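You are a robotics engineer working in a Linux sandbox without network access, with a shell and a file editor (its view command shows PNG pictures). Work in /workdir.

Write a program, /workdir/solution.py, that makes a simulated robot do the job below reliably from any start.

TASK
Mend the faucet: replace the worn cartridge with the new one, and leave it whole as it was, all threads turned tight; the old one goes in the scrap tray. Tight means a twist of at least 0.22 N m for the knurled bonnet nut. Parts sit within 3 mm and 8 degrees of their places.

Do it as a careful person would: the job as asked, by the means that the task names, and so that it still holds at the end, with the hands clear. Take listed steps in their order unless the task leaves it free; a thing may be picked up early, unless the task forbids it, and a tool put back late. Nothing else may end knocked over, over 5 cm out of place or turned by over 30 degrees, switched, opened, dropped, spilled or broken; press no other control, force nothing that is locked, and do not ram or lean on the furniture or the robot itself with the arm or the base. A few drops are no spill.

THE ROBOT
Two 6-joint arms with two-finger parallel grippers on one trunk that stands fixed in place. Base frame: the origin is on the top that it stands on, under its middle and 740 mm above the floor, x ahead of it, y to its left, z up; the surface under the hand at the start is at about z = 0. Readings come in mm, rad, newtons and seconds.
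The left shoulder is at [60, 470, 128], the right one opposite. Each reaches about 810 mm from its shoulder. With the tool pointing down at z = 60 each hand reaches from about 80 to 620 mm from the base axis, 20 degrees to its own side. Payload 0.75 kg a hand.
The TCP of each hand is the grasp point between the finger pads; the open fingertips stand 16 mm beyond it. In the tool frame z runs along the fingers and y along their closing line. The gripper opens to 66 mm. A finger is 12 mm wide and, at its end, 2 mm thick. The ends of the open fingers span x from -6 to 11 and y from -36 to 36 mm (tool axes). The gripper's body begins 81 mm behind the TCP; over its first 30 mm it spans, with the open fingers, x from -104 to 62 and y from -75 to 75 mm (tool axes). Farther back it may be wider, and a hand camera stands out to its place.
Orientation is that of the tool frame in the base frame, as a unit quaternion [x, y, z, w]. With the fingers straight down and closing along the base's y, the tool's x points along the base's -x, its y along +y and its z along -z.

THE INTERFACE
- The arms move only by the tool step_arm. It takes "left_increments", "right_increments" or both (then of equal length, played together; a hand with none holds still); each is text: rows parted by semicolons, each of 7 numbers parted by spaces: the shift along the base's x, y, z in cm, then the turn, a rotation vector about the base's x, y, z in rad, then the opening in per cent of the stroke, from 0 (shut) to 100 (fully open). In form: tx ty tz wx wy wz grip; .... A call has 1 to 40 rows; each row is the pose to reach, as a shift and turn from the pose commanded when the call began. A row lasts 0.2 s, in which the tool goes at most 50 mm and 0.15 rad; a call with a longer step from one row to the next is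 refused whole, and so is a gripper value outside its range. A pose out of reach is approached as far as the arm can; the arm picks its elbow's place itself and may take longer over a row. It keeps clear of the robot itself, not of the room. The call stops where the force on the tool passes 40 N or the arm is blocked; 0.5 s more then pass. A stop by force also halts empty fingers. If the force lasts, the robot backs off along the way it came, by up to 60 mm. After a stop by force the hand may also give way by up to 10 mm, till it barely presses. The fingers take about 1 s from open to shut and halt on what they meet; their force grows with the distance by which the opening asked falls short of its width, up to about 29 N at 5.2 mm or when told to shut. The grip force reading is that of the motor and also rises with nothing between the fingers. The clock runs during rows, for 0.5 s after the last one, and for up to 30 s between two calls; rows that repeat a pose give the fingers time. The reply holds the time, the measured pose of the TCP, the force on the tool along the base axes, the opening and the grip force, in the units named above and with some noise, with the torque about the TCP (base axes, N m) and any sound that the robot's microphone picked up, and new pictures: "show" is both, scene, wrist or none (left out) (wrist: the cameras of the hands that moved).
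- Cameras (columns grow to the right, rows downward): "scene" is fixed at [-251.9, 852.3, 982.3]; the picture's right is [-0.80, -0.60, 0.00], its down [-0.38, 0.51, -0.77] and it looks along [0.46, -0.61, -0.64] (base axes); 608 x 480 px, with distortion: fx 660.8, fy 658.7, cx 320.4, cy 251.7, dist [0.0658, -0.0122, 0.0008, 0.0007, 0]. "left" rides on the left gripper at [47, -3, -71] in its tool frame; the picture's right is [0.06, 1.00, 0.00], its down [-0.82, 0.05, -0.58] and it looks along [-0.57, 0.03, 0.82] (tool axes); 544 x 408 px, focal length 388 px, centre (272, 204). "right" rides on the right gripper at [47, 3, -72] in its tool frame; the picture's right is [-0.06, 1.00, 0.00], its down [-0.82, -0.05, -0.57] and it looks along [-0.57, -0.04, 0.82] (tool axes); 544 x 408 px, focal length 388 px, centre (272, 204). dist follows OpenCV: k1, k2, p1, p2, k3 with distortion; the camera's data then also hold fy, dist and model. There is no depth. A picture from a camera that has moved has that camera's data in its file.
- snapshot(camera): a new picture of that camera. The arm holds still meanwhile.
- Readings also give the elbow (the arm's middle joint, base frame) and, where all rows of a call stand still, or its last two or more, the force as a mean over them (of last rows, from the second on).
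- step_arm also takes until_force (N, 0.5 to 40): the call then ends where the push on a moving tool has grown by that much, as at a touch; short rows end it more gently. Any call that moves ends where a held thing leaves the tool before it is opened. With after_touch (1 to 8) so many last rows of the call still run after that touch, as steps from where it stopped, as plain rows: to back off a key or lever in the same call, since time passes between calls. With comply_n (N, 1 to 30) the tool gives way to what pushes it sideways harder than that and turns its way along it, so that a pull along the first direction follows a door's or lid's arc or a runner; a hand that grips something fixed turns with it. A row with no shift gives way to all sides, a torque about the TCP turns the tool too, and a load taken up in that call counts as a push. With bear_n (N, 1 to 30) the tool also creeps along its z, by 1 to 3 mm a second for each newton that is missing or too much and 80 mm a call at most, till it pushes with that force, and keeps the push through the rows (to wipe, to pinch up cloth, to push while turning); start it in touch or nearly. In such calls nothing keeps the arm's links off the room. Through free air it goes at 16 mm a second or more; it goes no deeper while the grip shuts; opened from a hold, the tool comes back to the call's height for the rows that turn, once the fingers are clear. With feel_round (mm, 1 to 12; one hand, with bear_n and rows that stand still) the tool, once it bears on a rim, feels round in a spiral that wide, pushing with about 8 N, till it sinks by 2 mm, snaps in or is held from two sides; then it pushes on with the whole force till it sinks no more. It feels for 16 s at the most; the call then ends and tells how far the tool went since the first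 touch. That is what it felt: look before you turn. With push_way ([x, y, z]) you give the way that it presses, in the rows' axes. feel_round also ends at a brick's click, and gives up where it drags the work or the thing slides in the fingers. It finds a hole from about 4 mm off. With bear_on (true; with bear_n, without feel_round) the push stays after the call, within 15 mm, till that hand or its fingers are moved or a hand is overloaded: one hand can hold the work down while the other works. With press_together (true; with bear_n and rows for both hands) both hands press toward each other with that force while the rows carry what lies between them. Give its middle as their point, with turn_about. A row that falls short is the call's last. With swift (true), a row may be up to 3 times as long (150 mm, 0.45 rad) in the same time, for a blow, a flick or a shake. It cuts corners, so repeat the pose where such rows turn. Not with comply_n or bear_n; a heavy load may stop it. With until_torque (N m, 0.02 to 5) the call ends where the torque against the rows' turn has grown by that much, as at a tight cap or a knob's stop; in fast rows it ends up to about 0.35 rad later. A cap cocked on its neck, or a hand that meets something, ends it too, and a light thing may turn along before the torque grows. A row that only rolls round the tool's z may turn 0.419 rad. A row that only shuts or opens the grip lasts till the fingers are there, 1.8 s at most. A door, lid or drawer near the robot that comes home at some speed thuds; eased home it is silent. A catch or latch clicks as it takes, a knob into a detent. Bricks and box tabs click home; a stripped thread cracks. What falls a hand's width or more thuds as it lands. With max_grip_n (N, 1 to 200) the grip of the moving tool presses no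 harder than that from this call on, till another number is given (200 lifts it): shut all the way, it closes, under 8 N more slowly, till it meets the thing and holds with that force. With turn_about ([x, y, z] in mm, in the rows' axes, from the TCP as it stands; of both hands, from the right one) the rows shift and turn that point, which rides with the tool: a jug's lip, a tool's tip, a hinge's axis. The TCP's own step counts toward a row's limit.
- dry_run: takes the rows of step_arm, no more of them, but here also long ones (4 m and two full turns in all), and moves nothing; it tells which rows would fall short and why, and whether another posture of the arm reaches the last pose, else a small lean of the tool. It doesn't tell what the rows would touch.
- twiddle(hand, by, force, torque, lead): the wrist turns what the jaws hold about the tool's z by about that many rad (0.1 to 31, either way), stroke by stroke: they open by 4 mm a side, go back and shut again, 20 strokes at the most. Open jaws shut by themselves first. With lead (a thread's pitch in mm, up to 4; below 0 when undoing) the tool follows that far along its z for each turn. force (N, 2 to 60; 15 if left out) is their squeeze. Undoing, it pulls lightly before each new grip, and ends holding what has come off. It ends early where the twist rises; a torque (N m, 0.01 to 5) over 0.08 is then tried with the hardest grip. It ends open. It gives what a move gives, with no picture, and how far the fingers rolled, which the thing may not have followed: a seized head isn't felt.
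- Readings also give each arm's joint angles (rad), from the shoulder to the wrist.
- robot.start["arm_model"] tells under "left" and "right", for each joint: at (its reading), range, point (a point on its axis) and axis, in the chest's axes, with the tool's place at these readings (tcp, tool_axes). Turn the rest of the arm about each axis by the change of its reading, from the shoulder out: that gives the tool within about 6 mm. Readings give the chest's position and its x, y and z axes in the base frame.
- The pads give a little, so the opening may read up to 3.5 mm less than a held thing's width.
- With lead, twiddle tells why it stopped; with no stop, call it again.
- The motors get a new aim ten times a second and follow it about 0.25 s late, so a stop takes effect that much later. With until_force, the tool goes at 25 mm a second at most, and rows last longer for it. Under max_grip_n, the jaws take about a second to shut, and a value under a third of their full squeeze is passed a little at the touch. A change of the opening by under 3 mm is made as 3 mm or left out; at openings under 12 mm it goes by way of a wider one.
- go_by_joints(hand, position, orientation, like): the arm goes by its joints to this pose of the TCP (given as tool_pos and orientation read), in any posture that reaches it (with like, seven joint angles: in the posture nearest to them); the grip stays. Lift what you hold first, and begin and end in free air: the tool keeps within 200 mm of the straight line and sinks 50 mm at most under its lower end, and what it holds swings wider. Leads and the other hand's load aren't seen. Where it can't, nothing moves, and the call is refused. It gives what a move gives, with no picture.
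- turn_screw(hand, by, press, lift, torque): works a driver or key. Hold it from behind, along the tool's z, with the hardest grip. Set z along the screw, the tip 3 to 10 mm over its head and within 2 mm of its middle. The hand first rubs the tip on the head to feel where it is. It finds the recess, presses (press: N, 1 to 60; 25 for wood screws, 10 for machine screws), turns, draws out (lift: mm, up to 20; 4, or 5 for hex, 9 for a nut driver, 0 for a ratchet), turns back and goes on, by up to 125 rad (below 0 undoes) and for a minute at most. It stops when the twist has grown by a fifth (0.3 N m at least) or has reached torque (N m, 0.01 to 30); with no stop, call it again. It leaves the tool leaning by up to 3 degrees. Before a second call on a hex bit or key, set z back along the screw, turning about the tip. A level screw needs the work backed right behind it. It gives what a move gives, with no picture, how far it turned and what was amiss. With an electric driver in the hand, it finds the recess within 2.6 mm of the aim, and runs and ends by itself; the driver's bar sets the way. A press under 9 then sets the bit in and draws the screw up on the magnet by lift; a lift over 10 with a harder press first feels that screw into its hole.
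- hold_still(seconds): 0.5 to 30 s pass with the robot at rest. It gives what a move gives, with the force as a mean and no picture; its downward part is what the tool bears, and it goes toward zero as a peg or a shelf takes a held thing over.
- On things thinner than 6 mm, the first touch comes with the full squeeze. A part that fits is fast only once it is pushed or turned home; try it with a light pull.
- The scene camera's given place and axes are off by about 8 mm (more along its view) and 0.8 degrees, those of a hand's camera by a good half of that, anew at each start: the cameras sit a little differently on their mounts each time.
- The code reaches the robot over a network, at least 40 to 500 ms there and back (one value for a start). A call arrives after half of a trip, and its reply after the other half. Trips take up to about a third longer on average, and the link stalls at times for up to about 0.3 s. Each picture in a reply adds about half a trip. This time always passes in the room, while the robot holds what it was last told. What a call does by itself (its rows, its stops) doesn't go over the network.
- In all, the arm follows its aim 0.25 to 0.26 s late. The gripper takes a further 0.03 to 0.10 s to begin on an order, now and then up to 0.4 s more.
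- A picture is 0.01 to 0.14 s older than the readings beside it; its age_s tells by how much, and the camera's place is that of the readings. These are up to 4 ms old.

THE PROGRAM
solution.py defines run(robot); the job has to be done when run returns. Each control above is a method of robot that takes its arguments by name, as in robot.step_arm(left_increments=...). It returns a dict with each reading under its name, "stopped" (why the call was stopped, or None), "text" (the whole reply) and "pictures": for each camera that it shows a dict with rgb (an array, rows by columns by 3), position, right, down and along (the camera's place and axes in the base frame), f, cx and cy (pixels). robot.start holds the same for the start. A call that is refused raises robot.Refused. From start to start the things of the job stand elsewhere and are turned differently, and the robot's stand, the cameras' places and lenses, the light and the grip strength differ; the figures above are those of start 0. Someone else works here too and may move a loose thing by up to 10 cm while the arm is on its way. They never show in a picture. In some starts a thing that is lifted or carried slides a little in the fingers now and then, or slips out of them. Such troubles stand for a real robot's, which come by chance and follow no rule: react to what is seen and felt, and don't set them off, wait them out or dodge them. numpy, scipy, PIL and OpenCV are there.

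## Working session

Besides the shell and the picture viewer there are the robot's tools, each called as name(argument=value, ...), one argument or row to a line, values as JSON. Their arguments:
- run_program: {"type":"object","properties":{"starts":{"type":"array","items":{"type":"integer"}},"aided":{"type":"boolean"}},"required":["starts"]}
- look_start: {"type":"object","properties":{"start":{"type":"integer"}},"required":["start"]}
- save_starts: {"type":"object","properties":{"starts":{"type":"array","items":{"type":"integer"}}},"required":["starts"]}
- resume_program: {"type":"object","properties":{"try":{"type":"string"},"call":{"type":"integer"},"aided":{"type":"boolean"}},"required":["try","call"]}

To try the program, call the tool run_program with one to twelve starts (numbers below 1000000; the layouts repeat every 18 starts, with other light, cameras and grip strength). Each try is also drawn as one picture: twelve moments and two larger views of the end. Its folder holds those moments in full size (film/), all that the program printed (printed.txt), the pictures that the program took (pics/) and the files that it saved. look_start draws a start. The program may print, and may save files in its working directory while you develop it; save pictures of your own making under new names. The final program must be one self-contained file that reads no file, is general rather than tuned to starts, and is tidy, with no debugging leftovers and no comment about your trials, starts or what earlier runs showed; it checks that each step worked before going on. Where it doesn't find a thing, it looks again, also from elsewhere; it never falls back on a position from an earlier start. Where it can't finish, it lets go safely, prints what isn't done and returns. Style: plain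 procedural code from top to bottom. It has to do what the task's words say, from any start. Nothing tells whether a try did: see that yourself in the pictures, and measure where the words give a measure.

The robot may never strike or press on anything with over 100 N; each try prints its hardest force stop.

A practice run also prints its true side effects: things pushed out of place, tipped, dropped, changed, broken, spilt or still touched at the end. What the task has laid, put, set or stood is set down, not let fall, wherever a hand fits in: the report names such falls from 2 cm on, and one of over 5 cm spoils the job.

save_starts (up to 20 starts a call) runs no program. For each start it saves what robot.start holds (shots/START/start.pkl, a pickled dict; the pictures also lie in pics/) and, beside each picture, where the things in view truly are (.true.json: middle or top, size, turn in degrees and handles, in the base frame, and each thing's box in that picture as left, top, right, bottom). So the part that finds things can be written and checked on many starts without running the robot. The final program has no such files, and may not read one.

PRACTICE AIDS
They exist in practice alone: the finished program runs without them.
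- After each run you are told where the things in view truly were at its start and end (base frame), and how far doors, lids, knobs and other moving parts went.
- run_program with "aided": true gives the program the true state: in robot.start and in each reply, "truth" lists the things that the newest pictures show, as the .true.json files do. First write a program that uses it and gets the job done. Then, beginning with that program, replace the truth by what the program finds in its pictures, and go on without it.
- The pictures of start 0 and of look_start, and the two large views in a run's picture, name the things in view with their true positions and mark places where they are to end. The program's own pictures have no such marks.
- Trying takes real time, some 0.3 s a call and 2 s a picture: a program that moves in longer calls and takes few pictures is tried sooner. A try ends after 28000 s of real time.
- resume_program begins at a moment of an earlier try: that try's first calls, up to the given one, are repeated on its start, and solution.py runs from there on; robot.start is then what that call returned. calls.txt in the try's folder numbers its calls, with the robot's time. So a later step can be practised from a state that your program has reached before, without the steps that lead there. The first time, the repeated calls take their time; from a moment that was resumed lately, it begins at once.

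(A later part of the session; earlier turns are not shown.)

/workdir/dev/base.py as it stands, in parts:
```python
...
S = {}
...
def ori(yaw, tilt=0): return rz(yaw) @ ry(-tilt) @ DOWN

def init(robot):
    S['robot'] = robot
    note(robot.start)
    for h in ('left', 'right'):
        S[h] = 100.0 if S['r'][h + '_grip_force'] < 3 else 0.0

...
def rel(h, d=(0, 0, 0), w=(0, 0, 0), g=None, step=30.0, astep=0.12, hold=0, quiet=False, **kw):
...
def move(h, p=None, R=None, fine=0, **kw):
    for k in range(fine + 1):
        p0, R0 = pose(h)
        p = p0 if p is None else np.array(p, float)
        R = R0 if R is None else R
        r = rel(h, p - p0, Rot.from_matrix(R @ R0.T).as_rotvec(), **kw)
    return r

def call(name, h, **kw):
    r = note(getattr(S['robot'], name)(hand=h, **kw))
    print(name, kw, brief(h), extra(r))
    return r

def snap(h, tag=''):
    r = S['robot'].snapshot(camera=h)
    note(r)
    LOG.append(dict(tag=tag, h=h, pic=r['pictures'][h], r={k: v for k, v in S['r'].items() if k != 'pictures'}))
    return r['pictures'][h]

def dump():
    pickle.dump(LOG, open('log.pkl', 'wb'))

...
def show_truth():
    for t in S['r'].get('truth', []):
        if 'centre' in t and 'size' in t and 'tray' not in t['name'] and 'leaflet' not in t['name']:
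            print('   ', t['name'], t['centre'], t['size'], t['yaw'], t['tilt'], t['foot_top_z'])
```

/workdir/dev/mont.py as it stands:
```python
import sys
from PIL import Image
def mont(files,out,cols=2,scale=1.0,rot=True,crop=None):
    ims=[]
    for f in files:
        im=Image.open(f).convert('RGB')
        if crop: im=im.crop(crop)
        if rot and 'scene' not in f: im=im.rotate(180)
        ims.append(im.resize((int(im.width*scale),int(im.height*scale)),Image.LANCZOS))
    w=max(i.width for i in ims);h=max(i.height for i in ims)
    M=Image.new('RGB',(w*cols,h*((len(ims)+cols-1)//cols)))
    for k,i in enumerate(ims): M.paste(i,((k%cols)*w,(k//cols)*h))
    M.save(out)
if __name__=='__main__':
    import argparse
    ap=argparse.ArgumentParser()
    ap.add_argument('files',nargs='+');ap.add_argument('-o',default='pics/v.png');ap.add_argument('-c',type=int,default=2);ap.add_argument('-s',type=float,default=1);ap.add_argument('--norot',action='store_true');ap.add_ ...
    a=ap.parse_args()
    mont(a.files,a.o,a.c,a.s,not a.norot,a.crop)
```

run_program(
  starts=[4],
  aided=true,
)

```text
start 4: the program ran to its end; ended at 59 s after 41 calls; force stops 0; side effects: wj lever is still touched; picture: runs/004_start4/film.png
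truly, at the start (base frame, mm): faucet middle [277.0, 62.0, 59.0], turned -56.0 degrees; new cartridge middle [330.0, 356.0, 37.0], turned -140.0 degrees; chrome dome cap middle [306.0, 81.0, 121.0], turned -56.0 degrees; chrome lever handle middle [274.0, 60.0, 150.0], turned -56.0 degrees; white parts tray middle [311.0, 322.0, 8.0], turned -114.0 degrees; faucet leaflet middle [593.0, 187.0, 133.0], turned -98.0 degrees; scrap tray middle [332.0, -322.0, 15.0], turned -101.0 degrees
truly, at the end (base frame, mm): faucet middle [277.0, 62.0, 59.0], turned -56.0 degrees; new cartridge middle [330.0, 356.0, 37.0], turned -140.0 degrees; chrome dome cap middle [306.0, 81.0, 121.0], turned -56.0 degrees; chrome lever handle middle [275.0, 60.0, 211.0], turned -55.0 degrees; scrap tray top [332.0, -322.0, 4.0], turned -101.0 degrees; white parts tray middle [311.0, 322.0, 8.0], turned -114.0 degrees; scrap tray middle [332.0, -322.0, 15.0], turned -101.0 degrees; faucet leaflet middle [593.0, 187.0, 133.0], turned -98.0 degrees; orange crew t-shirt middle [557.0, -418.0, 44.0], its own corners (two of the hem, then the upper outer ends) [[463.0, -425.0, 3.0], [567.0, -399.0, 2.0], [476.0, -546.0, 12.0], [488.0, -358.0, 1.0]], the middle of its top edge [667.0, -449.0, 5.0], 12% lying open
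at its end (1 is at the shoulder); short by 3.0 mm and 0.087 rad)
l t=33.7 p=[303.8  86.  202.9] yaw=34.1 z=[-1.7  0.8] F=[4.4, -6.3, 1.9] T=[-0.04, 0.03, -0.05] w=66.1 g=0.1 
l t=34.8 p=[305.8  83.8 208.1] yaw=34.2 z=[-0.2  0.4] F=[1.2, 0.1, -2.9] T=[-0.12, -0.02, -0.09] w=66.1 g=0.1 
l t=36.6 p=[306.4  79.4 188.6] yaw=34.2 z=[ 0.6 -0.2] F=[5.0, -7.1, 1.4] T=[0.08, 0.04, 0.05] w=66.1 g=0.1 
l t=37.8 p=[305.   79.  186.3] yaw=34.1 z=[ 0.2 -0.4] F=[3.2, -5.9, 0.5] T=[-0.03, -0.04, 0.09] w=66.1 g=0.1 
l t=38.9 p=[302.8  81.6 185.2] yaw=33.8 z=[-0.3  0.2] F=[-0.5, 0.7, -2.6] T=[-0.05, -0.06, 0.09] w=66.1 g=0.0 
l t=41.4 p=[304.2  79.8 159.8] yaw=33.8 z=[ 0.3 -0.6] F=[1.2, -2.8, 1.7] T=[0.03, -0.03, 0.06] w=66.1 g=0.1 
l t=42.5 p=[305.   81.7 156.7] yaw=33.7 z=[ 0.1 -0.3] F=[-1.8, 2.7, -0.3] T=[-0.06, -0.07, 0.06] w=66.1 g=0.0 
l t=43.7 p=[306.5  82.7 152.9] yaw=33.8 z=[-0.   0.5] F=[-4.0, 5.6, -2.0] T=[-0.07, -0.01, -0.04] w=66.1 g=0.0 
l t=46.5 p=[306.9  82.  152.8] yaw=33.8 z=[0.2 0.3] F=[-2.4, 4.1, 0.4] T=[-0.46, -0.3, -0.18] w=40.7 g=32.7 
l t=48.6 p=[306.9  82.  152.8] yaw=33.8 z=[0.1 0.5] F=[-5.0, 6.4, -8.9] T=[-1.07, -0.8, -0.19] w=40.9 g=33.1 
l t=50.2 p=[306.7  82.3 157.5] yaw=33.8 z=[-0.2  0.8] F=[-2.1, 1.6, -5.3] T=[-0.11, -0.15, -0.03] w=40.7 g=33.0 heard: pop
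l t=51.8 p=[306.7  82.5 162.4] yaw=33.8 z=[-0.3  0.9] F=[-2.4, 3.1, -4.2] T=[-0.07, -0.12, -0.05] w=40.7 g=33.9 
l t=53.3 p=[306.4  82.7 166.8] yaw=34.0 z=[-0.3  1.1] F=[-2.0, 3.3, -3.7] T=[-0.08, -0.06, -0.07] w=40.7 g=32.3 
l t=54.8 p=[306.5  82.6 172.1] yaw=34.0 z=[-0.5  1.2] F=[-3.1, 3.8, -3.5] T=[-0.03, -0.05, -0.02] w=40.7 g=33.2 
l t=56.4 p=[307.4  81.6 179.9] yaw=33.9 z=[-0.2  0.8] F=[-2.7, 5.6, -3.1] T=[-0.07, -0.04, -0.08] w=40.5 g=32.1 
    faucet [277.0, 62.0, 59.0] [180.0, 171.0, 117.0] -56.0 0 [0.0, 117.0]
    new cartridge [330.0, 356.0, 37.0] [35.0, 38.0, 66.0] -140.0 0 [4.0, 70.0]
    chrome dome cap [306.0, 81.0, 121.0] [51.0, 51.0, 28.0] -56.0 0 [107.0, 135.0]
    chrome lever handle [275.0, 59.0, 178.0] [44.0, 120.0, 26.0] -56.0 1 [164.0, 191.0]
l t=58.2 p=[307.2  81.8 212.2] yaw=33.9 z=[-0.1  0.7] F=[-3.9, 5.1, -3.7] T=[0.0, -0.07, 0.02] w=40.5 g=31.8 
    faucet [277.0, 62.0, 59.0] [180.0, 171.0, 117.0] -56.0 0 [0.0, 117.0]
    new cartridge [330.0, 356.0, 37.0] [35.0, 38.0, 66.0] -140.0 0 [4.0, 70.0]
    chrome dome cap [306.0, 81.0, 121.0] [51.0, 51.0, 28.0] -56.0 0 [107.0, 135.0]
    chrome lever handle [275.0, 60.0, 211.0] [44.0, 120.0, 26.0] -55.0 1 [198.0, 224.0]
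```

```bash
cd /workdir; cut -c1-330 runs/004_start4/printed.txt | head -24; cd runs/004_start4/pics; ls *left.png; python3 ../../../dev/mont.py $(ls *left.png | tail -n +2) -c 3 -o /workdir/pics/v.png
```

```text
r t=2.8 p=[ 203.  -327.2  296.9] yaw=0.5 z=[-0.3 -0.2] F=[2.1, 3.3, 1.6] T=[0.08, -0.02, -0.07] w=66.1 g=0.1 
l t=4.7 p=[304.3  84.6 256.4] yaw=33.6 z=[0.3 0.8] F=[-3.8, 6.3, -3.8] T=[-0.08, -0.02, -0.07] w=66.1 g=0.1 
l t=5.8 p=[305.6  79.1 260.6] yaw=33.8 z=[0.2 0.3] F=[-3.5, 7.8, -4.5] T=[-0.03, -0.07, -0.09] w=66.1 g=0.0 
l t=8.2 p=[332.8  97.1 264. ] yaw=35.3 z=[-15.6 -11.6] F=[0.2, -1.6, 2.3] T=[0.13, 0.02, 0.06] w=66.1 g=0.2 
l t=9.5 p=[330.9  97.6 259.5] yaw=33.9 z=[-16.7 -10.9] F=[-2.9, 3.0, -2.2] T=[-0.08, -0.04, 0.03] w=66.1 g=0.1 
l t=13.1 p=[308.2  80.5 219.8] yaw=-25.7 z=[-1.8  1. ] F=[5.4, -7.7, 3.4] T=[0.04, 0.06, 0.06] w=66.1 g=0.0 
l t=14.2 p=[305.9  80.9 230.9] yaw=-26.2 z=[ 0.2 -0.2] F=[5.5, -8.0, 3.3] T=[0.02, 0.06, 0.01] w=66.1 g=0.0 
l t=17.7 p=[301.1  80.8 236.6] yaw=-86.4 z=[-1.4 -0.8] F=[-4.1, 6.8, -3.4] T=[-0.04, -0.04, 0.1] w=66.1 g=0.0 
l t=18.8 p=[306.9  80.5 232.5] yaw=-86.3 z=[-0.1 -0.6] F=[1.0, -1.7, 1.9] T=[0.03, 0.08, -0.03] w=66.1 g=0.1 
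l t=22.3 p=[306.6  82.2 228.4] yaw=-145.6 z=[-0.6  0.4] F=[-3.0, 3.3, -1.7] T=[0.01, -0.01, 0.05] w=66.1 g=0.1 
l t=23.5 p=[308.1  79.7 227. ] yaw=-145.9 z=[-0.2 -0.2] F=[3.2, -4.9, 2.3] T=[0.06, 0.07, 0.06] w=66.1 g=0.1 
l t=26.9 p=[323.   62.2 239.2] yaw=-98.6 z=[-0.9 10.3] F=[-5.7, 10.9, -7.9] T=[-1.08, -0.76, -0.17] w=66.1 g=0.0 left hand out of reach, approached as far as the arm can: row 8 (row 8: joint 5 at its end (1 is at the shoulder); short by 4.0 mm and 0.052 rad)
l t=28.1 p=[322.7  61.5 238.9] yaw=-97.3 z=[-1.  10.1] F=[-5.8, 11.5, -8.8] T=[-1.3, -0.83, -0.2] w=66.1 g=0.0 left hand out of reach, approached as far as the arm can: row 1 (row 1: joint 5 at its end (1 is at the shoulder); short by 3.0 mm and 0.087 rad)
l t=33.7 p=[303.8  86.  202.9] yaw=34.1 z=[-1.7  0.8] F=[4.4, -6.3, 1.9] T=[-0.04, 0.03, -0.05] w=66.1 g=0.1 
l t=34.8 p=[305.8  83.8 208.1] yaw=34.2 z=[-0.2  0.4] F=[1.2, 0.1, -2.9] T=[-0.12, -0.02, -0.09] w=66.1 g=0.1 
l t=36.6 p=[306.4  79.4 188.6] yaw=34.2 z=[ 0.6 -0.2] F=[5.0, -7.1, 1.4] T=[0.08, 0.04, 0.05] w=66.1 g=0.1 
l t=37.8 p=[305.   79.  186.3] yaw=34.1 z=[ 0.2 -0.4] F=[3.2, -5.9, 0.5] T=[-0.03, -0.04, 0.09] w=66.1 g=0.1 
l t=38.9 p=[302.8  81.6 185.2] yaw=33.8 z=[-0.3  0.2] F=[-0.5, 0.7, -2.6] T=[-0.05, -0.06, 0.09] w=66.1 g=0.0 
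l t=41.4 p=[304.2  79.8 159.8] yaw=33.8 z=[ 0.3 -0.6] F=[1.2, -2.8, 1.7] T=[0.03, -0.03, 0.06] w=66.1 g=0.1 
l t=42.5 p=[305.   81.7 156.7] yaw=33.7 z=[ 0.1 -0.3] F=[-1.8, 2.7, -0.3] T=[-0.06, -0.07, 0.06] w=66.1 g=0.0 
l t=43.7 p=[306.5  82.7 152.9] yaw=33.8 z=[-0.   0.5] F=[-4.0, 5.6, -2.0] T=[-0.07, -0.01, -0.04] w=66.1 g=0.0 
l t=46.5 p=[306.9  82.  152.8] yaw=33.8 z=[0.2 0.3] F=[-2.4, 4.1, 0.4] T=[-0.46, -0.3, -0.18] w=40.7 g=32.7 
l t=48.6 p=[306.9  82.  152.8] yaw=33.8 z=[0.1 0.5] F=[-5.0, 6.4, -8.9] T=[-1.07, -0.8, -0.19] w=40.9 g=33.1 
l t=50.2 p=[306.7  82.3 157.5] yaw=33.8 z=[-0.2  0.8] F=[-2.1, 1.6, -5.3] T=[-0.11, -0.15, -0.03] w=40.7 g=33.0 heard: pop
000_left.png
005_left.png
008_left.png
012_left.png
016_left.png
019_left.png
023_left.png
027_left.png
032_left.png
036_left.png
039_left.png
048_left.png
050_left.png
```

View /workdir/pics/v.png

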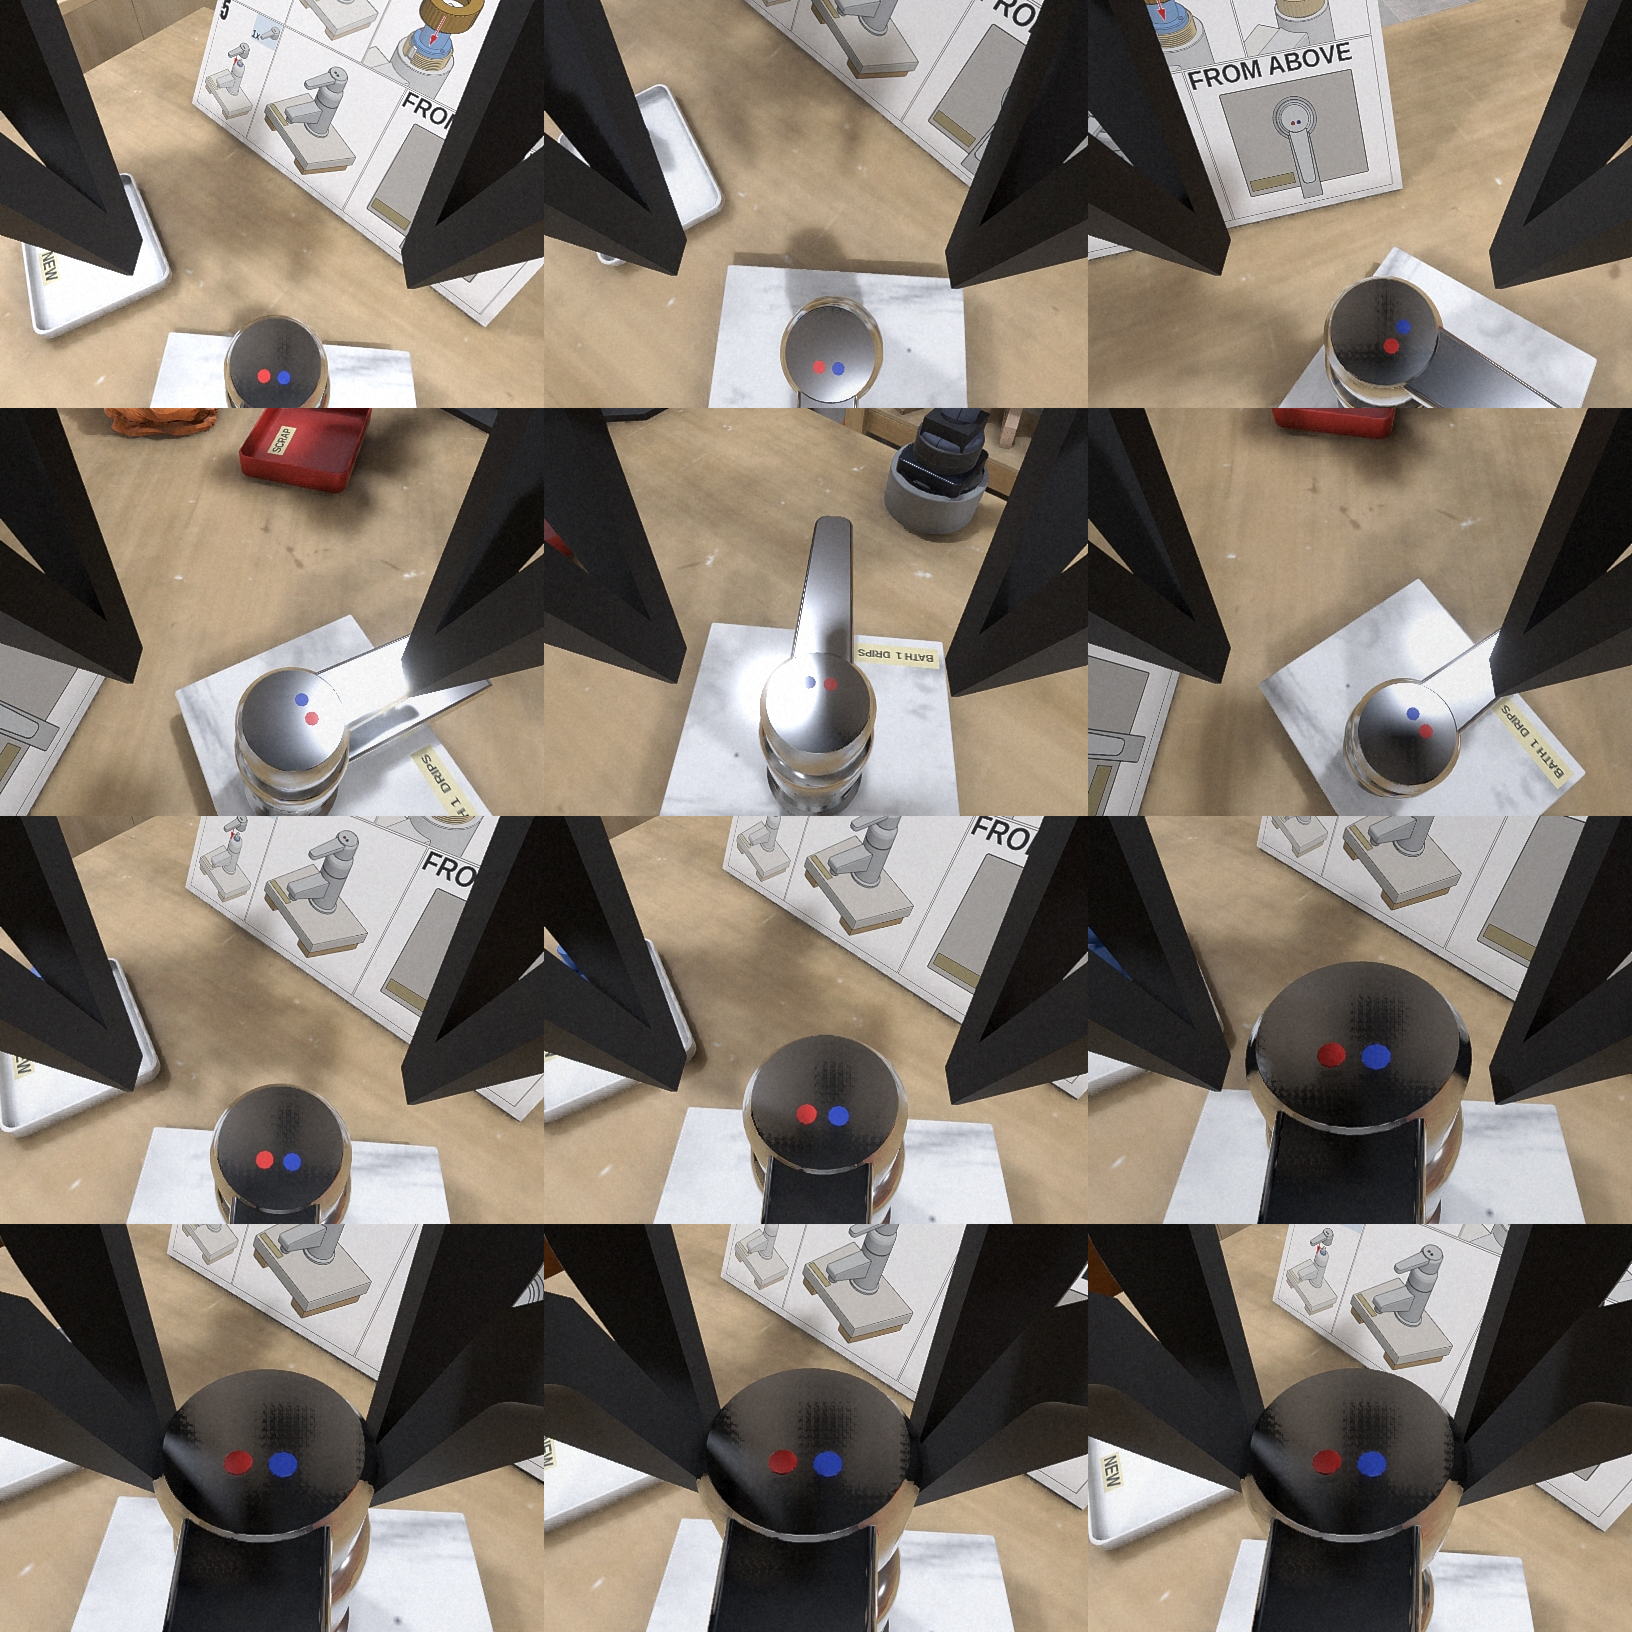

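```bash
cd /workdir; cat > dev/e3.py <<'EOF'
def run(robot):
    init(robot)
    h = 'left'; S[h] = 0
    x, y, yaw = 306, 81, 34
    move(h, [170, 260, 212], ori(yaw))
    move(h, [170, 260, 40], ori(yaw), fine=1)
    snap(h, 'low')
    rel(h, [0, 0, -30], step=3, until_force=6)
    show_truth()
    rel(h, g=85, hold=2)
    snap(h, 'put')
    show_truth()
    rel(h, [0, 0, 60])
    snap(h, 'put')
    show_truth()
    move(h, [170, 260, 200], g=100)
    move(h, [x, y, 200], ori(yaw), fine=1)
    snap(h, 'cap')
    show_truth()
    move(h, [x, y, 160], ori(yaw), fine=1)
    snap(h, 'cap')
    move(h, [x, y, 124], ori(yaw), fine=2, step=10)
    snap(h, 'cap')
    rel(h, g=0, hold=3)
    snap(h, 'cap')
    for k in range(4):
        rel(h, [0, 0, 4], step=2)
    snap(h, 'lift')
    show_truth()
    dump()
EOF
cat dev/base.py dev/e3.py > solution.py
```

```text
(no output)
```

resume_program(
  try="004_start4",
  call=41,
  aided=true,
)

```text
start 4: the program ran to its end; ended at 96 s after 27 calls; force stops 0; side effects: wj dome is still touched; picture: runs/005_start4/film.png
truly, at the start (base frame, mm): faucet middle [277.0, 62.0, 59.0], turned -56.0 degrees; new cartridge middle [330.0, 356.0, 37.0], turned -140.0 degrees; chrome dome cap middle [306.0, 81.0, 121.0], turned -56.0 degrees; chrome lever handle middle [274.0, 60.0, 150.0], turned -56.0 degrees; white parts tray middle [311.0, 322.0, 8.0], turned -114.0 degrees; faucet leaflet middle [593.0, 187.0, 133.0], turned -98.0 degrees; scrap tray middle [332.0, -322.0, 15.0], turned -101.0 degrees
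truly, at the end (base frame, mm): faucet middle [277.0, 63.0, 59.0], turned -56.0 degrees; new cartridge middle [330.0, 356.0, 37.0], turned -140.0 degrees; knurled bonnet nut middle [306.0, 83.0, 117.0], turned -56.0 degrees; chrome dome cap middle [305.0, 82.0, 128.0], turned -56.0 degrees; chrome lever handle middle [136.0, 239.0, 13.0], turned -57.0 degrees; worn cartridge middle [305.0, 82.0, 118.0], turned -56.0 degrees; scrap tray top [332.0, -322.0, 4.0], turned -101.0 degrees; white parts tray middle [311.0, 322.0, 8.0], turned -114.0 degrees; faucet leaflet middle [593.0, 187.0, 133.0], turned -98.0 degrees; scrap tray middle [332.0, -322.0, 15.0], turned -101.0 degrees; orange crew t-shirt middle [557.0, -418.0, 44.0], its own corners (two of the hem, then the upper outer ends) [[463.0, -425.0, 3.0], [567.0, -399.0, 2.0], [476.0, -546.0, 12.0], [488.0, -358.0, 1.0]], the middle of its top edge [667.0, -449.0, 5.0], 12% lying open
hrome lever handle [136.0, 239.0, 13.0] [44.0, 120.0, 26.0] -57.0 0 [0.0, 26.0]
l t=74.5 p=[169.2 258.8 200.4] yaw=33.8 z=[-0.6  0.9] F=[-0.8, -0.2, -2.0] T=[-0.06, -0.03, 0.04] w=66.1 g=0.1 
l t=77.1 p=[303.6  79.2 200.3] yaw=33.6 z=[ 0.5 -0.3] F=[-4.4, 5.8, -2.4] T=[-0.05, 0.01, 0.04] w=66.1 g=0.0 
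l t=78.2 p=[306.9  80.9 200. ] yaw=34.1 z=[ 0.1 -0.2] F=[-3.7, 6.5, -3.2] T=[-0.06, -0.1, 0.08] w=66.1 g=0.0 
    faucet [277.0, 62.0, 59.0] [180.0, 171.0, 117.0] -56.0 0 [0.0, 117.0]
    new cartridge [330.0, 356.0, 37.0] [35.0, 38.0, 66.0] -140.0 0 [4.0, 70.0]
    knurled bonnet nut [306.0, 81.0, 117.0] [46.0, 46.0, 16.0] -56.0 0 [109.0, 125.0]
    chrome dome cap [306.0, 81.0, 121.0] [51.0, 51.0, 28.0] -56.0 0 [107.0, 135.0]
    chrome lever handle [136.0, 239.0, 13.0] [44.0, 120.0, 26.0] -57.0 0 [0.0, 26.0]
    worn cartridge [305.0, 81.0, 118.0] [35.0, 38.0, 66.0] -56.0 0 [85.0, 151.0]
l t=80.3 p=[308.3  79.3 163. ] yaw=34.2 z=[ 0.2 -0.5] F=[0.0, 0.4, 2.1] T=[0.02, 0.01, 0.04] w=66.1 g=0.0 
l t=81.4 p=[307.8  81.8 159.1] yaw=34.1 z=[0.  0.3] F=[0.9, -0.7, 2.1] T=[-0.01, 0.0, -0.04] w=66.1 g=0.0 
l t=83.9 p=[306.8  83.4 126.9] yaw=34.1 z=[ 0.3 -0. ] F=[0.8, -0.5, 2.3] T=[0.03, 0.04, 0.05] w=66.1 g=0.0 
l t=85.0 p=[305.9  81.8 123.3] yaw=34.2 z=[-0.2 -0.2] F=[-0.5, 0.9, 2.2] T=[0.08, 0.0, 0.09] w=66.1 g=0.0 
l t=86.2 p=[304.6  82.1 121.4] yaw=33.8 z=[-0.1  0.4] F=[-1.9, 4.5, 0.0] T=[-0.06, -0.02, -0.04] w=66.1 g=0.1 
l t=89.0 p=[305.5  80.6 120.4] yaw=33.8 z=[-0.   0.5] F=[-2.3, 4.8, 0.0] T=[-0.36, -0.28, -0.09] w=50.2 g=33.1 heard: pop
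l t=91.0 p=[305.5  80.6 120.5] yaw=33.8 z=[-0.2  0.7] F=[-1.1, 4.8, -2.8] T=[-0.38, -0.25, -0.08] w=50.2 g=33.5 
l t=92.4 p=[305.5  80.5 120.7] yaw=33.8 z=[-0.4  1. ] F=[-0.6, 2.2, -7.8] T=[-0.32, -0.2, -0.12] w=50.2 g=32.8 
l t=93.7 p=[305.4  80.7 121.8] yaw=33.8 z=[-0.5  1.3] F=[-1.4, 2.1, -9.9] T=[-0.24, -0.12, -0.04] w=50.2 g=32.6 
l t=95.0 p=[304.7  81.9 126.4] yaw=33.8 z=[-1.   1.8] F=[0.0, 0.5, -2.9] T=[-0.04, -0.05, -0.06] w=50.0 g=31.8 
    faucet [277.0, 63.0, 59.0] [180.0, 171.0, 117.0] -56.0 0 [0.0, 117.0]
    new cartridge [330.0, 356.0, 37.0] [35.0, 38.0, 66.0] -140.0 0 [4.0, 70.0]
    knurled bonnet nut [306.0, 83.0, 117.0] [46.0, 46.0, 16.0] -56.0 0 [109.0, 125.0]
    chrome dome cap [305.0, 83.0, 128.0] [51.0, 51.0, 28.0] -56.0 2 [113.0, 143.0]
    chrome lever handle [136.0, 239.0, 13.0] [44.0, 120.0, 26.0] -57.0 0 [0.0, 26.0]
    worn cartridge [305.0, 82.0, 118.0] [35.0, 38.0, 66.0] -56.0 0 [85.0, 151.0]
```

```bash
cd /workdir; cut -c1-250 runs/005_start4/printed.txt | head -18 | grep -v -e faucet -e cartr -e dome -e nut; cd runs/005_start4/pics; ls *left.png; python3 ../../../dev/mont.py $(ls *left.png | tail -n 8) -c 4 -s 0.85 -o /workdir/pics/v.png
```

```text
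l t=61.4 p=[175.6 261.2 211.8] yaw=34.6 z=[ 0.1 -0.4] F=[1.9, -2.4, -0.3] T=[-0.08, -0.03, -0.05] w=40.3 g=32.1 
l t=63.6 p=[168.3 260.4  49.1] yaw=34.2 z=[ 0.1 -0.3] F=[1.0, 0.0, 0.4] T=[0.06, -0.01, 0.01] w=40.3 g=31.9 
l t=64.7 p=[168.9 259.6  38.6] yaw=34.0 z=[ 0.2 -0.4] F=[-1.0, -1.6, 1.5] T=[0.06, -0.04, 0.06] w=40.3 g=32.2 
l t=68.2 p=[168.7 260.1  17. ] yaw=34.0 z=[ 0.2 -0.4] F=[0.8, 1.3, 0.5] T=[-0.19, -0.07, -0.06] w=40.3 g=31.7 STOP=stopped in row 9 (left hand): the force on the tool changed by as much as was asked; the commanded pose now lies on the row's line, as 
    chrome lever handle [136.0, 238.0, 15.0] [44.0, 120.0, 26.0] -57.0 1 [1.0, 29.0]
l t=69.9 p=[165.4 265.2  17.5] yaw=33.8 z=[-0.5  0.7] F=[-3.5, 7.5, 13.4] T=[-0.27, -0.03, 0.01] w=54.5 g=0.0 
    chrome lever handle [136.0, 239.0, 13.0] [44.0, 120.0, 26.0] -57.0 0 [0.0, 26.0]
l t=71.9 p=[166.6 261.7  71.1] yaw=33.8 z=[-0.2  0.4] F=[-0.4, -0.5, -3.3] T=[-0.05, -0.01, 0.0] w=56.3 g=0.1 
    chrome lever handle [136.0, 239.0, 13.0] [44.0, 120.0, 26.0] -57.0 0 [0.0, 26.0]
051_left.png
056_left.png
060_left.png
062_left.png
067_left.png
071_left.png
076_left.png
078_left.png
084_left.png
```

View /workdir/pics/v.png

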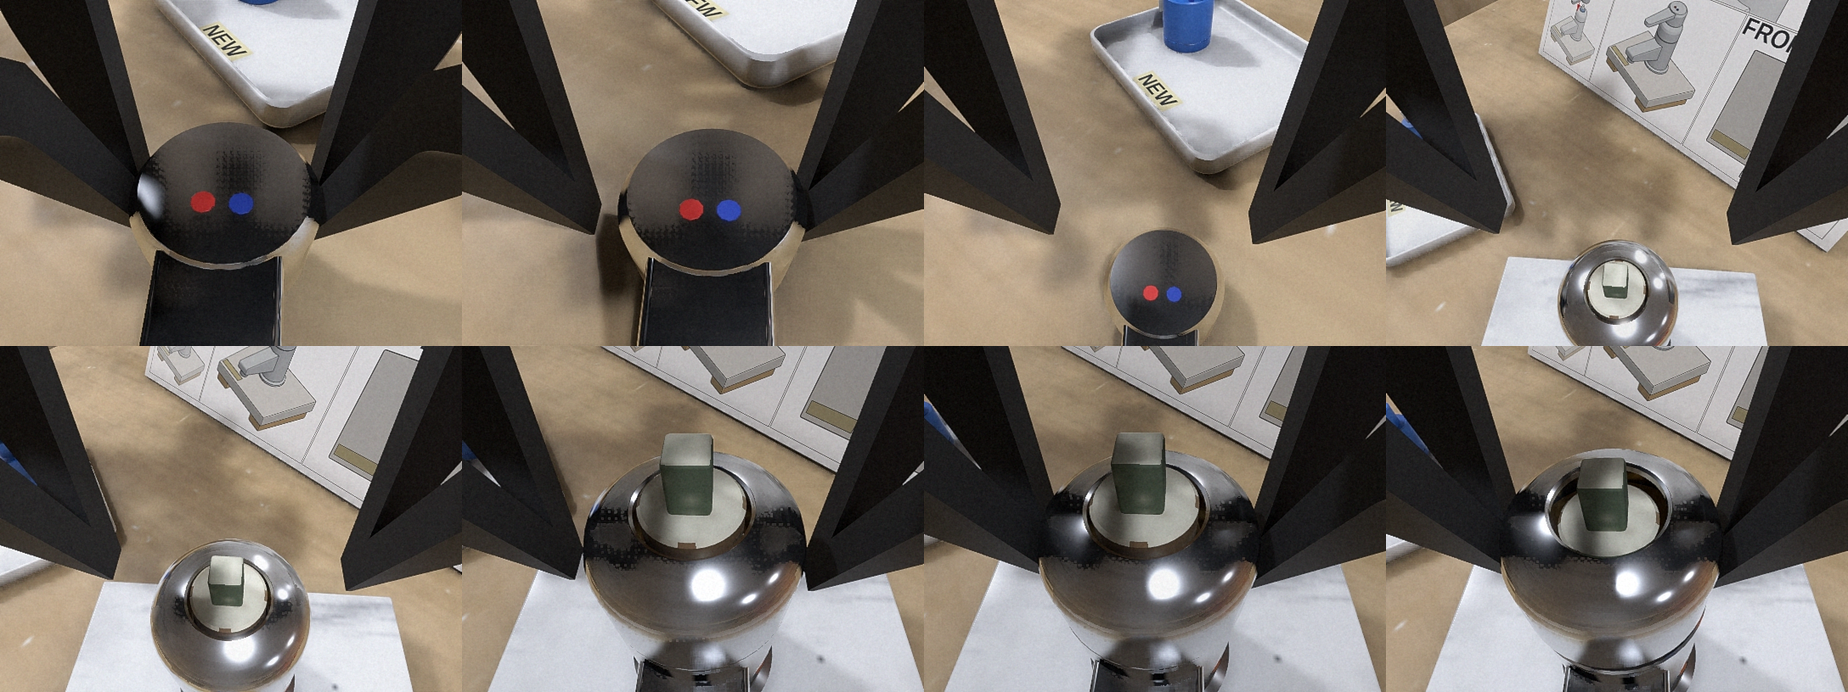

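```bash
cd /workdir; cat > dev/e3.py <<'EOF'
def run(robot):
    init(robot)
    h = 'left'; S[h] = 0
    x, y, yaw = 306, 81, 34
    rel(h, [0, 0, 10], step=3)
    rel(h, [0, 0, 60], step=10)
    snap(h, 'capheld')
    move(h, [260, 205, 200], ori(yaw))
    move(h, [260, 205, 40], ori(yaw), fine=1)
    rel(h, [0, 0, -23], step=3, until_force=6)
    rel(h, g=100, hold=2)
    rel(h, [0, 0, 50])
    snap(h, 'put')
    show_truth()
    move(h, [260, 205, 200], g=100)
    move(h, [x, y, 190], ori(yaw), fine=1)
    snap(h, 'nut')
    move(h, [x, y, 160], ori(yaw), fine=1)
    snap(h, 'nut')
    move(h, [x, y, 126], ori(yaw), fine=2, step=10)
    snap(h, 'nut')
    r = call('twiddle', h, by=-3.0, force=30, lead=-1.5)
    print(r['text'])
    snap(h, 'nut')
    show_truth()
    dump()
EOF
cat dev/base.py dev/e3.py > solution.py; tail -1 runs/005_start4/calls.txt
```

```text
68 95.5 s snapshot
```

resume_program(
  try="005_start4",
  call=68,
  aided=true,
)

```text
start 4: the program ran to its end; ended at 154 s after 23 calls; force stops 0; side effects: none; picture: runs/006_start4/film.png
truly, at the start (base frame, mm): faucet middle [277.0, 62.0, 59.0], turned -56.0 degrees; new cartridge middle [330.0, 356.0, 37.0], turned -140.0 degrees; chrome dome cap middle [306.0, 81.0, 121.0], turned -56.0 degrees; chrome lever handle middle [274.0, 60.0, 150.0], turned -56.0 degrees; white parts tray middle [311.0, 322.0, 8.0], turned -114.0 degrees; faucet leaflet middle [593.0, 187.0, 133.0], turned -98.0 degrees; scrap tray middle [332.0, -322.0, 15.0], turned -101.0 degrees
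truly, at the end (base frame, mm): faucet middle [286.0, 52.0, 59.0], turned -62.0 degrees; knurled bonnet nut middle [317.0, 69.0, 117.0], turned -68.0 degrees; chrome dome cap middle [258.0, 209.0, 14.0], turned -57.0 degrees; chrome lever handle middle [136.0, 239.0, 13.0], turned -57.0 degrees; worn cartridge middle [316.0, 68.0, 118.0], turned -62.0 degrees; scrap tray top [332.0, -322.0, 4.0], turned -101.0 degrees; white parts tray middle [311.0, 322.0, 8.0], turned -114.0 degrees; faucet leaflet middle [593.0, 187.0, 133.0], turned -98.0 degrees; scrap tray middle [332.0, -322.0, 15.0], turned -101.0 degrees; orange crew t-shirt middle [557.0, -418.0, 44.0], its own corners (two of the hem, then the upper outer ends) [[463.0, -425.0, 3.0], [567.0, -399.0, 2.0], [476.0, -546.0, 12.0], [488.0, -358.0, 1.0]], the middle of its top edge [667.0, -449.0, 5.0], 12% lying open
 t=112.9 p=[261.5 204.  198.5] yaw=33.7 z=[-1.1  1.6] F=[0.9, -0.4, -2.5] T=[-0.06, -0.02, -0.03] w=66.1 g=0.0 
l t=114.9 p=[307.9  83.  194. ] yaw=34.2 z=[ 0.5 -0.7] F=[-3.3, 6.0, -2.5] T=[-0.07, -0.04, -0.11] w=66.1 g=0.0 
l t=116.0 p=[307.4  81.3 191.3] yaw=34.2 z=[ 0.  -0.1] F=[-3.6, 6.4, -1.7] T=[-0.05, -0.08, -0.1] w=66.1 g=0.0 
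l t=118.0 p=[307.9  80.1 163.1] yaw=34.2 z=[ 0.2 -0.4] F=[1.1, -0.4, 1.8] T=[0.08, 0.03, -0.04] w=66.1 g=0.0 
l t=119.2 p=[306.4  80.1 159.6] yaw=34.0 z=[ 0.  -0.1] F=[0.0, 0.4, 1.8] T=[0.09, -0.02, 0.02] w=66.1 g=0.1 
l t=121.6 p=[304.6  80.3 128.6] yaw=33.9 z=[ 0.2 -0.2] F=[1.1, -0.1, 2.1] T=[0.09, 0.05, 0.01] w=66.1 g=0.1 
l t=122.7 p=[304.3  81.3 123. ] yaw=33.9 z=[-0.4  0.5] F=[-1.6, 1.8, 0.3] T=[-0.03, -0.02, -0.02] w=66.1 g=0.0 
l t=123.9 p=[304.6  80.8 122.9] yaw=33.9 z=[-0.2  0.4] F=[0.4, -0.8, 0.9] T=[0.12, 0.02, 0.01] w=66.1 g=0.0 
twiddle {'by': -3.0, 'force': 30, 'lead': -1.5} l t=153.6 p=[293.5  98.2 113.2] yaw=115.3 z=[-1.7  1.8] F=[2.1, -1.6, 0.6] T=[0.04, 0.06, 0.05] w=0.0 g=23.3 STOP=the grip shut on nothing fingers rolled: -0.803 | strokes: 2 | stopped: the grip shut on nothing
clock: 153.6
left_tool_pos: [293.5, 98.2, 113.2]
left_orientation: [0.845, -0.535, -0.021, -0.005]
left_wrist_force: [2.1, -1.6, 0.6]
left_mean force: [1.93, -3.31, 1.05]
left_wrist_torque: [0.04, 0.06, 0.05]
left_grip_width: 0.0
left_grip_force: 23.3
left_joint angles: [1.005, 0.344, 0.0, 1.487, 0.01, 1.351, 3.016]
left_elbow: [144.1, 337.2, 390.1]
right_tool_pos: [201.6, -330.4, 296.5]
right_orientation: [-0.004, 1.0, -0.003, -0.003]
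right_wrist_force: [-0.5, -0.3, 0.5]
right_mean force: [0.26, -0.13, -0.03]
right_wrist_torque: [-0.01, 0.0, 0.0]
right_grip_width: 66.1
right_grip_force: 0.1
right_joint angles: [0.777, -0.492, 0.0, 1.808, 0.002, 1.836, 0.768]
right_elbow: [-4.1, -533.1, 421.1]
chest position: [0.1, -0.0, 127.9]
chest axes: [[1.0, 0.0, 0.0], [0.0, 1.0, 0.0], [0.0, 0.0, 1.0]]
fingers rolled: -0.803
strokes: 2
stopped: the grip shut on nothing
    faucet [286.0, 52.0, 59.0] [180.0, 171.0, 117.0] -62.0 0 [0.0, 117.0]
    new cartridge [330.0, 356.0, 37.0] [35.0, 38.0, 66.0] -140.0 0 [4.0, 70.0]
    knurled bonnet nut [317.0, 69.0, 117.0] [46.0, 46.0, 16.0] -68.0 0 [109.0, 125.0]
    chrome dome cap [258.0, 209.0, 14.0] [51.0, 51.0, 28.0] -57.0 0 [0.0, 28.0]
    chrome lever handle [136.0, 239.0, 13.0] [44.0, 120.0, 26.0] -57.0 0 [0.0, 26.0]
    worn cartridge [316.0, 68.0, 118.0] [35.0, 38.0, 66.0] -62.0 0 [85.0, 151.0]
```

```bash
cd /workdir; cd runs/006_start4/pics; ls *left.png; python3 ../../../dev/mont.py $(ls *left.png | tail -n 6) -c 3 -s 1 -o /workdir/pics/v.png; cat ../calls.txt | tail -8; ls ../film
```

```text
086_left.png
089_left.png
098_left.png
103_left.png
106_left.png
111_left.png
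114_left.png
84 119.2 s step_arm
85 119.6 s snapshot
86 121.6 s step_arm
87 122.7 s step_arm
88 123.9 s step_arm
89 124.3 s snapshot
90 153.6 s twiddle
91 154.0 s snapshot
00_58s.png
01_64s.png
02_70s.png
03_77s.png
04_84s.png
05_89s.png
06_102s.png
07_109s.png
08_115s.png
09_122s.png
10_154s.png
11_154s.png
```

View /workdir/pics/v.png

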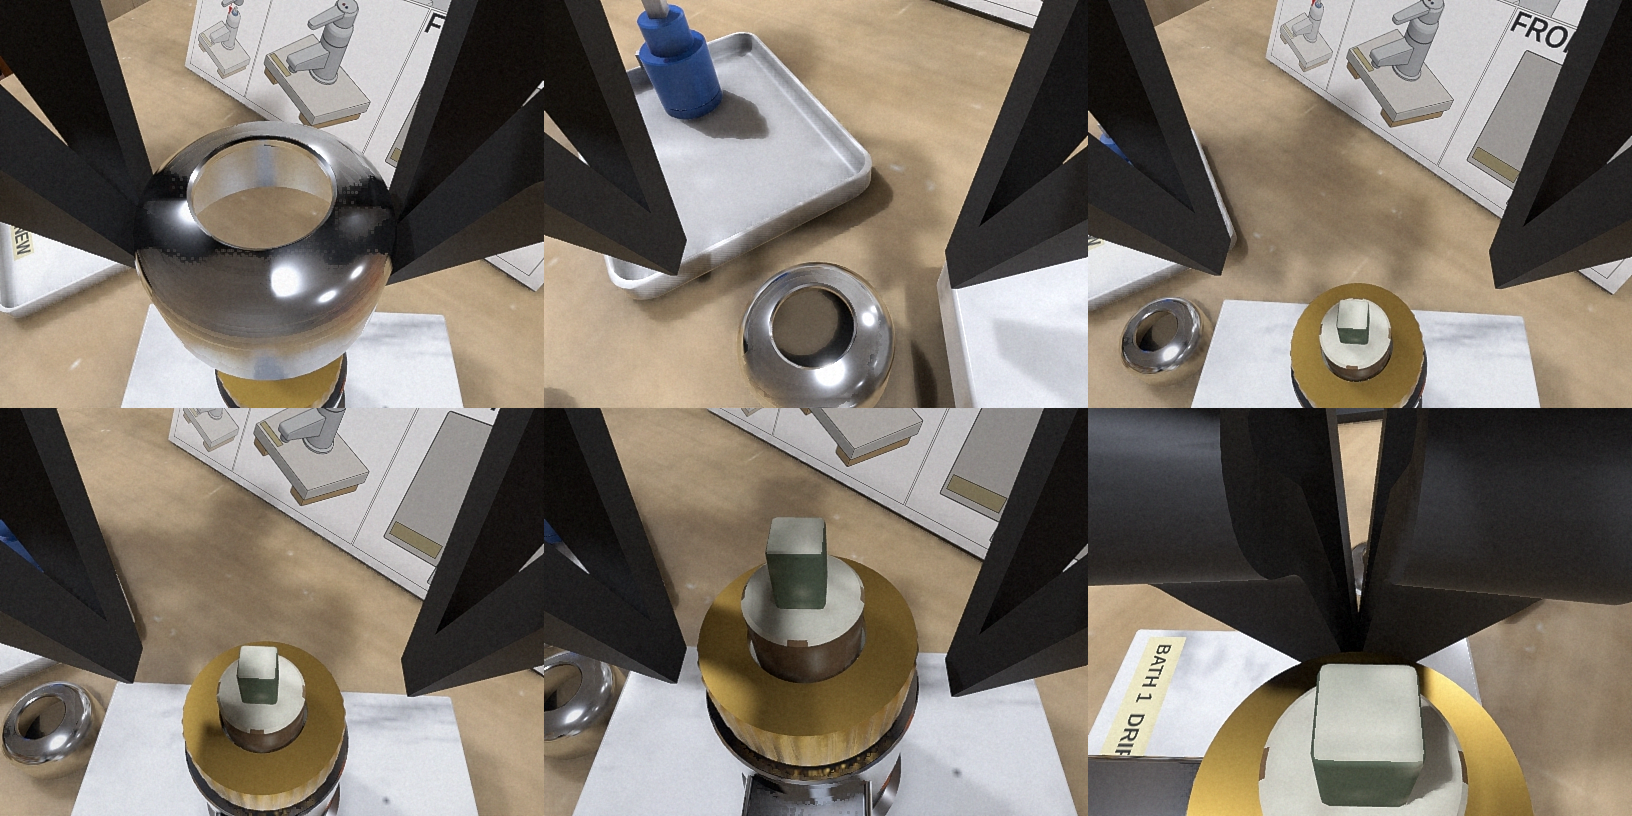

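```bash
cd /workdir; cat > dev/vt.py <<'EOF'
import numpy as np, cv2, pickle, json
from scipy.spatial.transform import Rotation as Rot
np.set_printoptions(precision=2, suppress=True, linewidth=160)
def cam_of(p):
    return np.array(p['position'],float), np.column_stack([p['right'],p['down'],p['along']]).astype(float)
def proj(P,c,R,p):
    q=(np.atleast_2d(P)-c)@R
    return np.c_[p['cx']+p['f']*q[:,0]/q[:,2],p['cy']+p['f']*q[:,1]/q[:,2]]
def rz(a): return Rot.from_rotvec([0,0,np.radians(a)]).as_matrix()
def circ(r,z,n=72,c=(0,0)):
    a=np.linspace(0,2*np.pi,n); return np.c_[c[0]+r*np.cos(a),c[1]+r*np.sin(a),np.full(n,z)]
def draw(im,uv,col,s=1,closed=False):
    cv2.polylines(im,[np.round(((uv+0.5)*s-0.5)*16).astype(np.int32)],closed,col,1,cv2.LINE_AA,4)
def tile(ims,cols,out,rot=True):
    ims=[np.ascontiguousarray(i[::-1,::-1]) if rot else i for i in ims]
    h=max(i.shape[0] for i in ims);w=max(i.shape[1] for i in ims)
    M=np.zeros((h*((len(ims)+cols-1)//cols),w*cols,3),np.uint8)
    for k,i in enumerate(ims): M[(k//cols)*h:(k//cols)*h+i.shape[0],(k%cols)*w:(k%cols)*w+i.shape[1]]=i
    cv2.imwrite(out,M[:,:,::-1])
EOF
cat > dev/t1.py <<'EOF'
from vt import *
L=pickle.load(open('../runs/004_start4/log.pkl','rb'))
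ims=[]
for e in L[:9]:
    p=e['pic']; c,R=cam_of(p); im=p['rgb'].copy()
    T=lambda P: np.array(P,float)@rz(-56).T+[306,81,0]
    draw(im,proj(T([[-90,50,36],[90,50,36],[90,-100,36],[-90,-100,36]]),c,R,p),(255,0,255),closed=True)
    draw(im,proj(T(circ(20,163)),c,R,p),(0,255,0))
    ims.append(im)
    print(p['age_s'],e['r']["left joints allow a turn about the tool's z of"] if "left joints allow a turn about the tool's z of" in e['r'] else '')
tile(ims,3,'../pics/v.png')
EOF
cd dev; python3 t1.py
```

```text
0.046 [4.538, -1.396]
0.037 [4.538, -1.571]
0.035 [3.491, -2.443]
0.029 [2.443, -3.491]
0.023 [1.396, -4.538]
0.039 [2.269, -3.665]
0.033 [4.538, -1.396]
0.019 [4.538, -1.396]
0.019 [4.538, -1.396]
```

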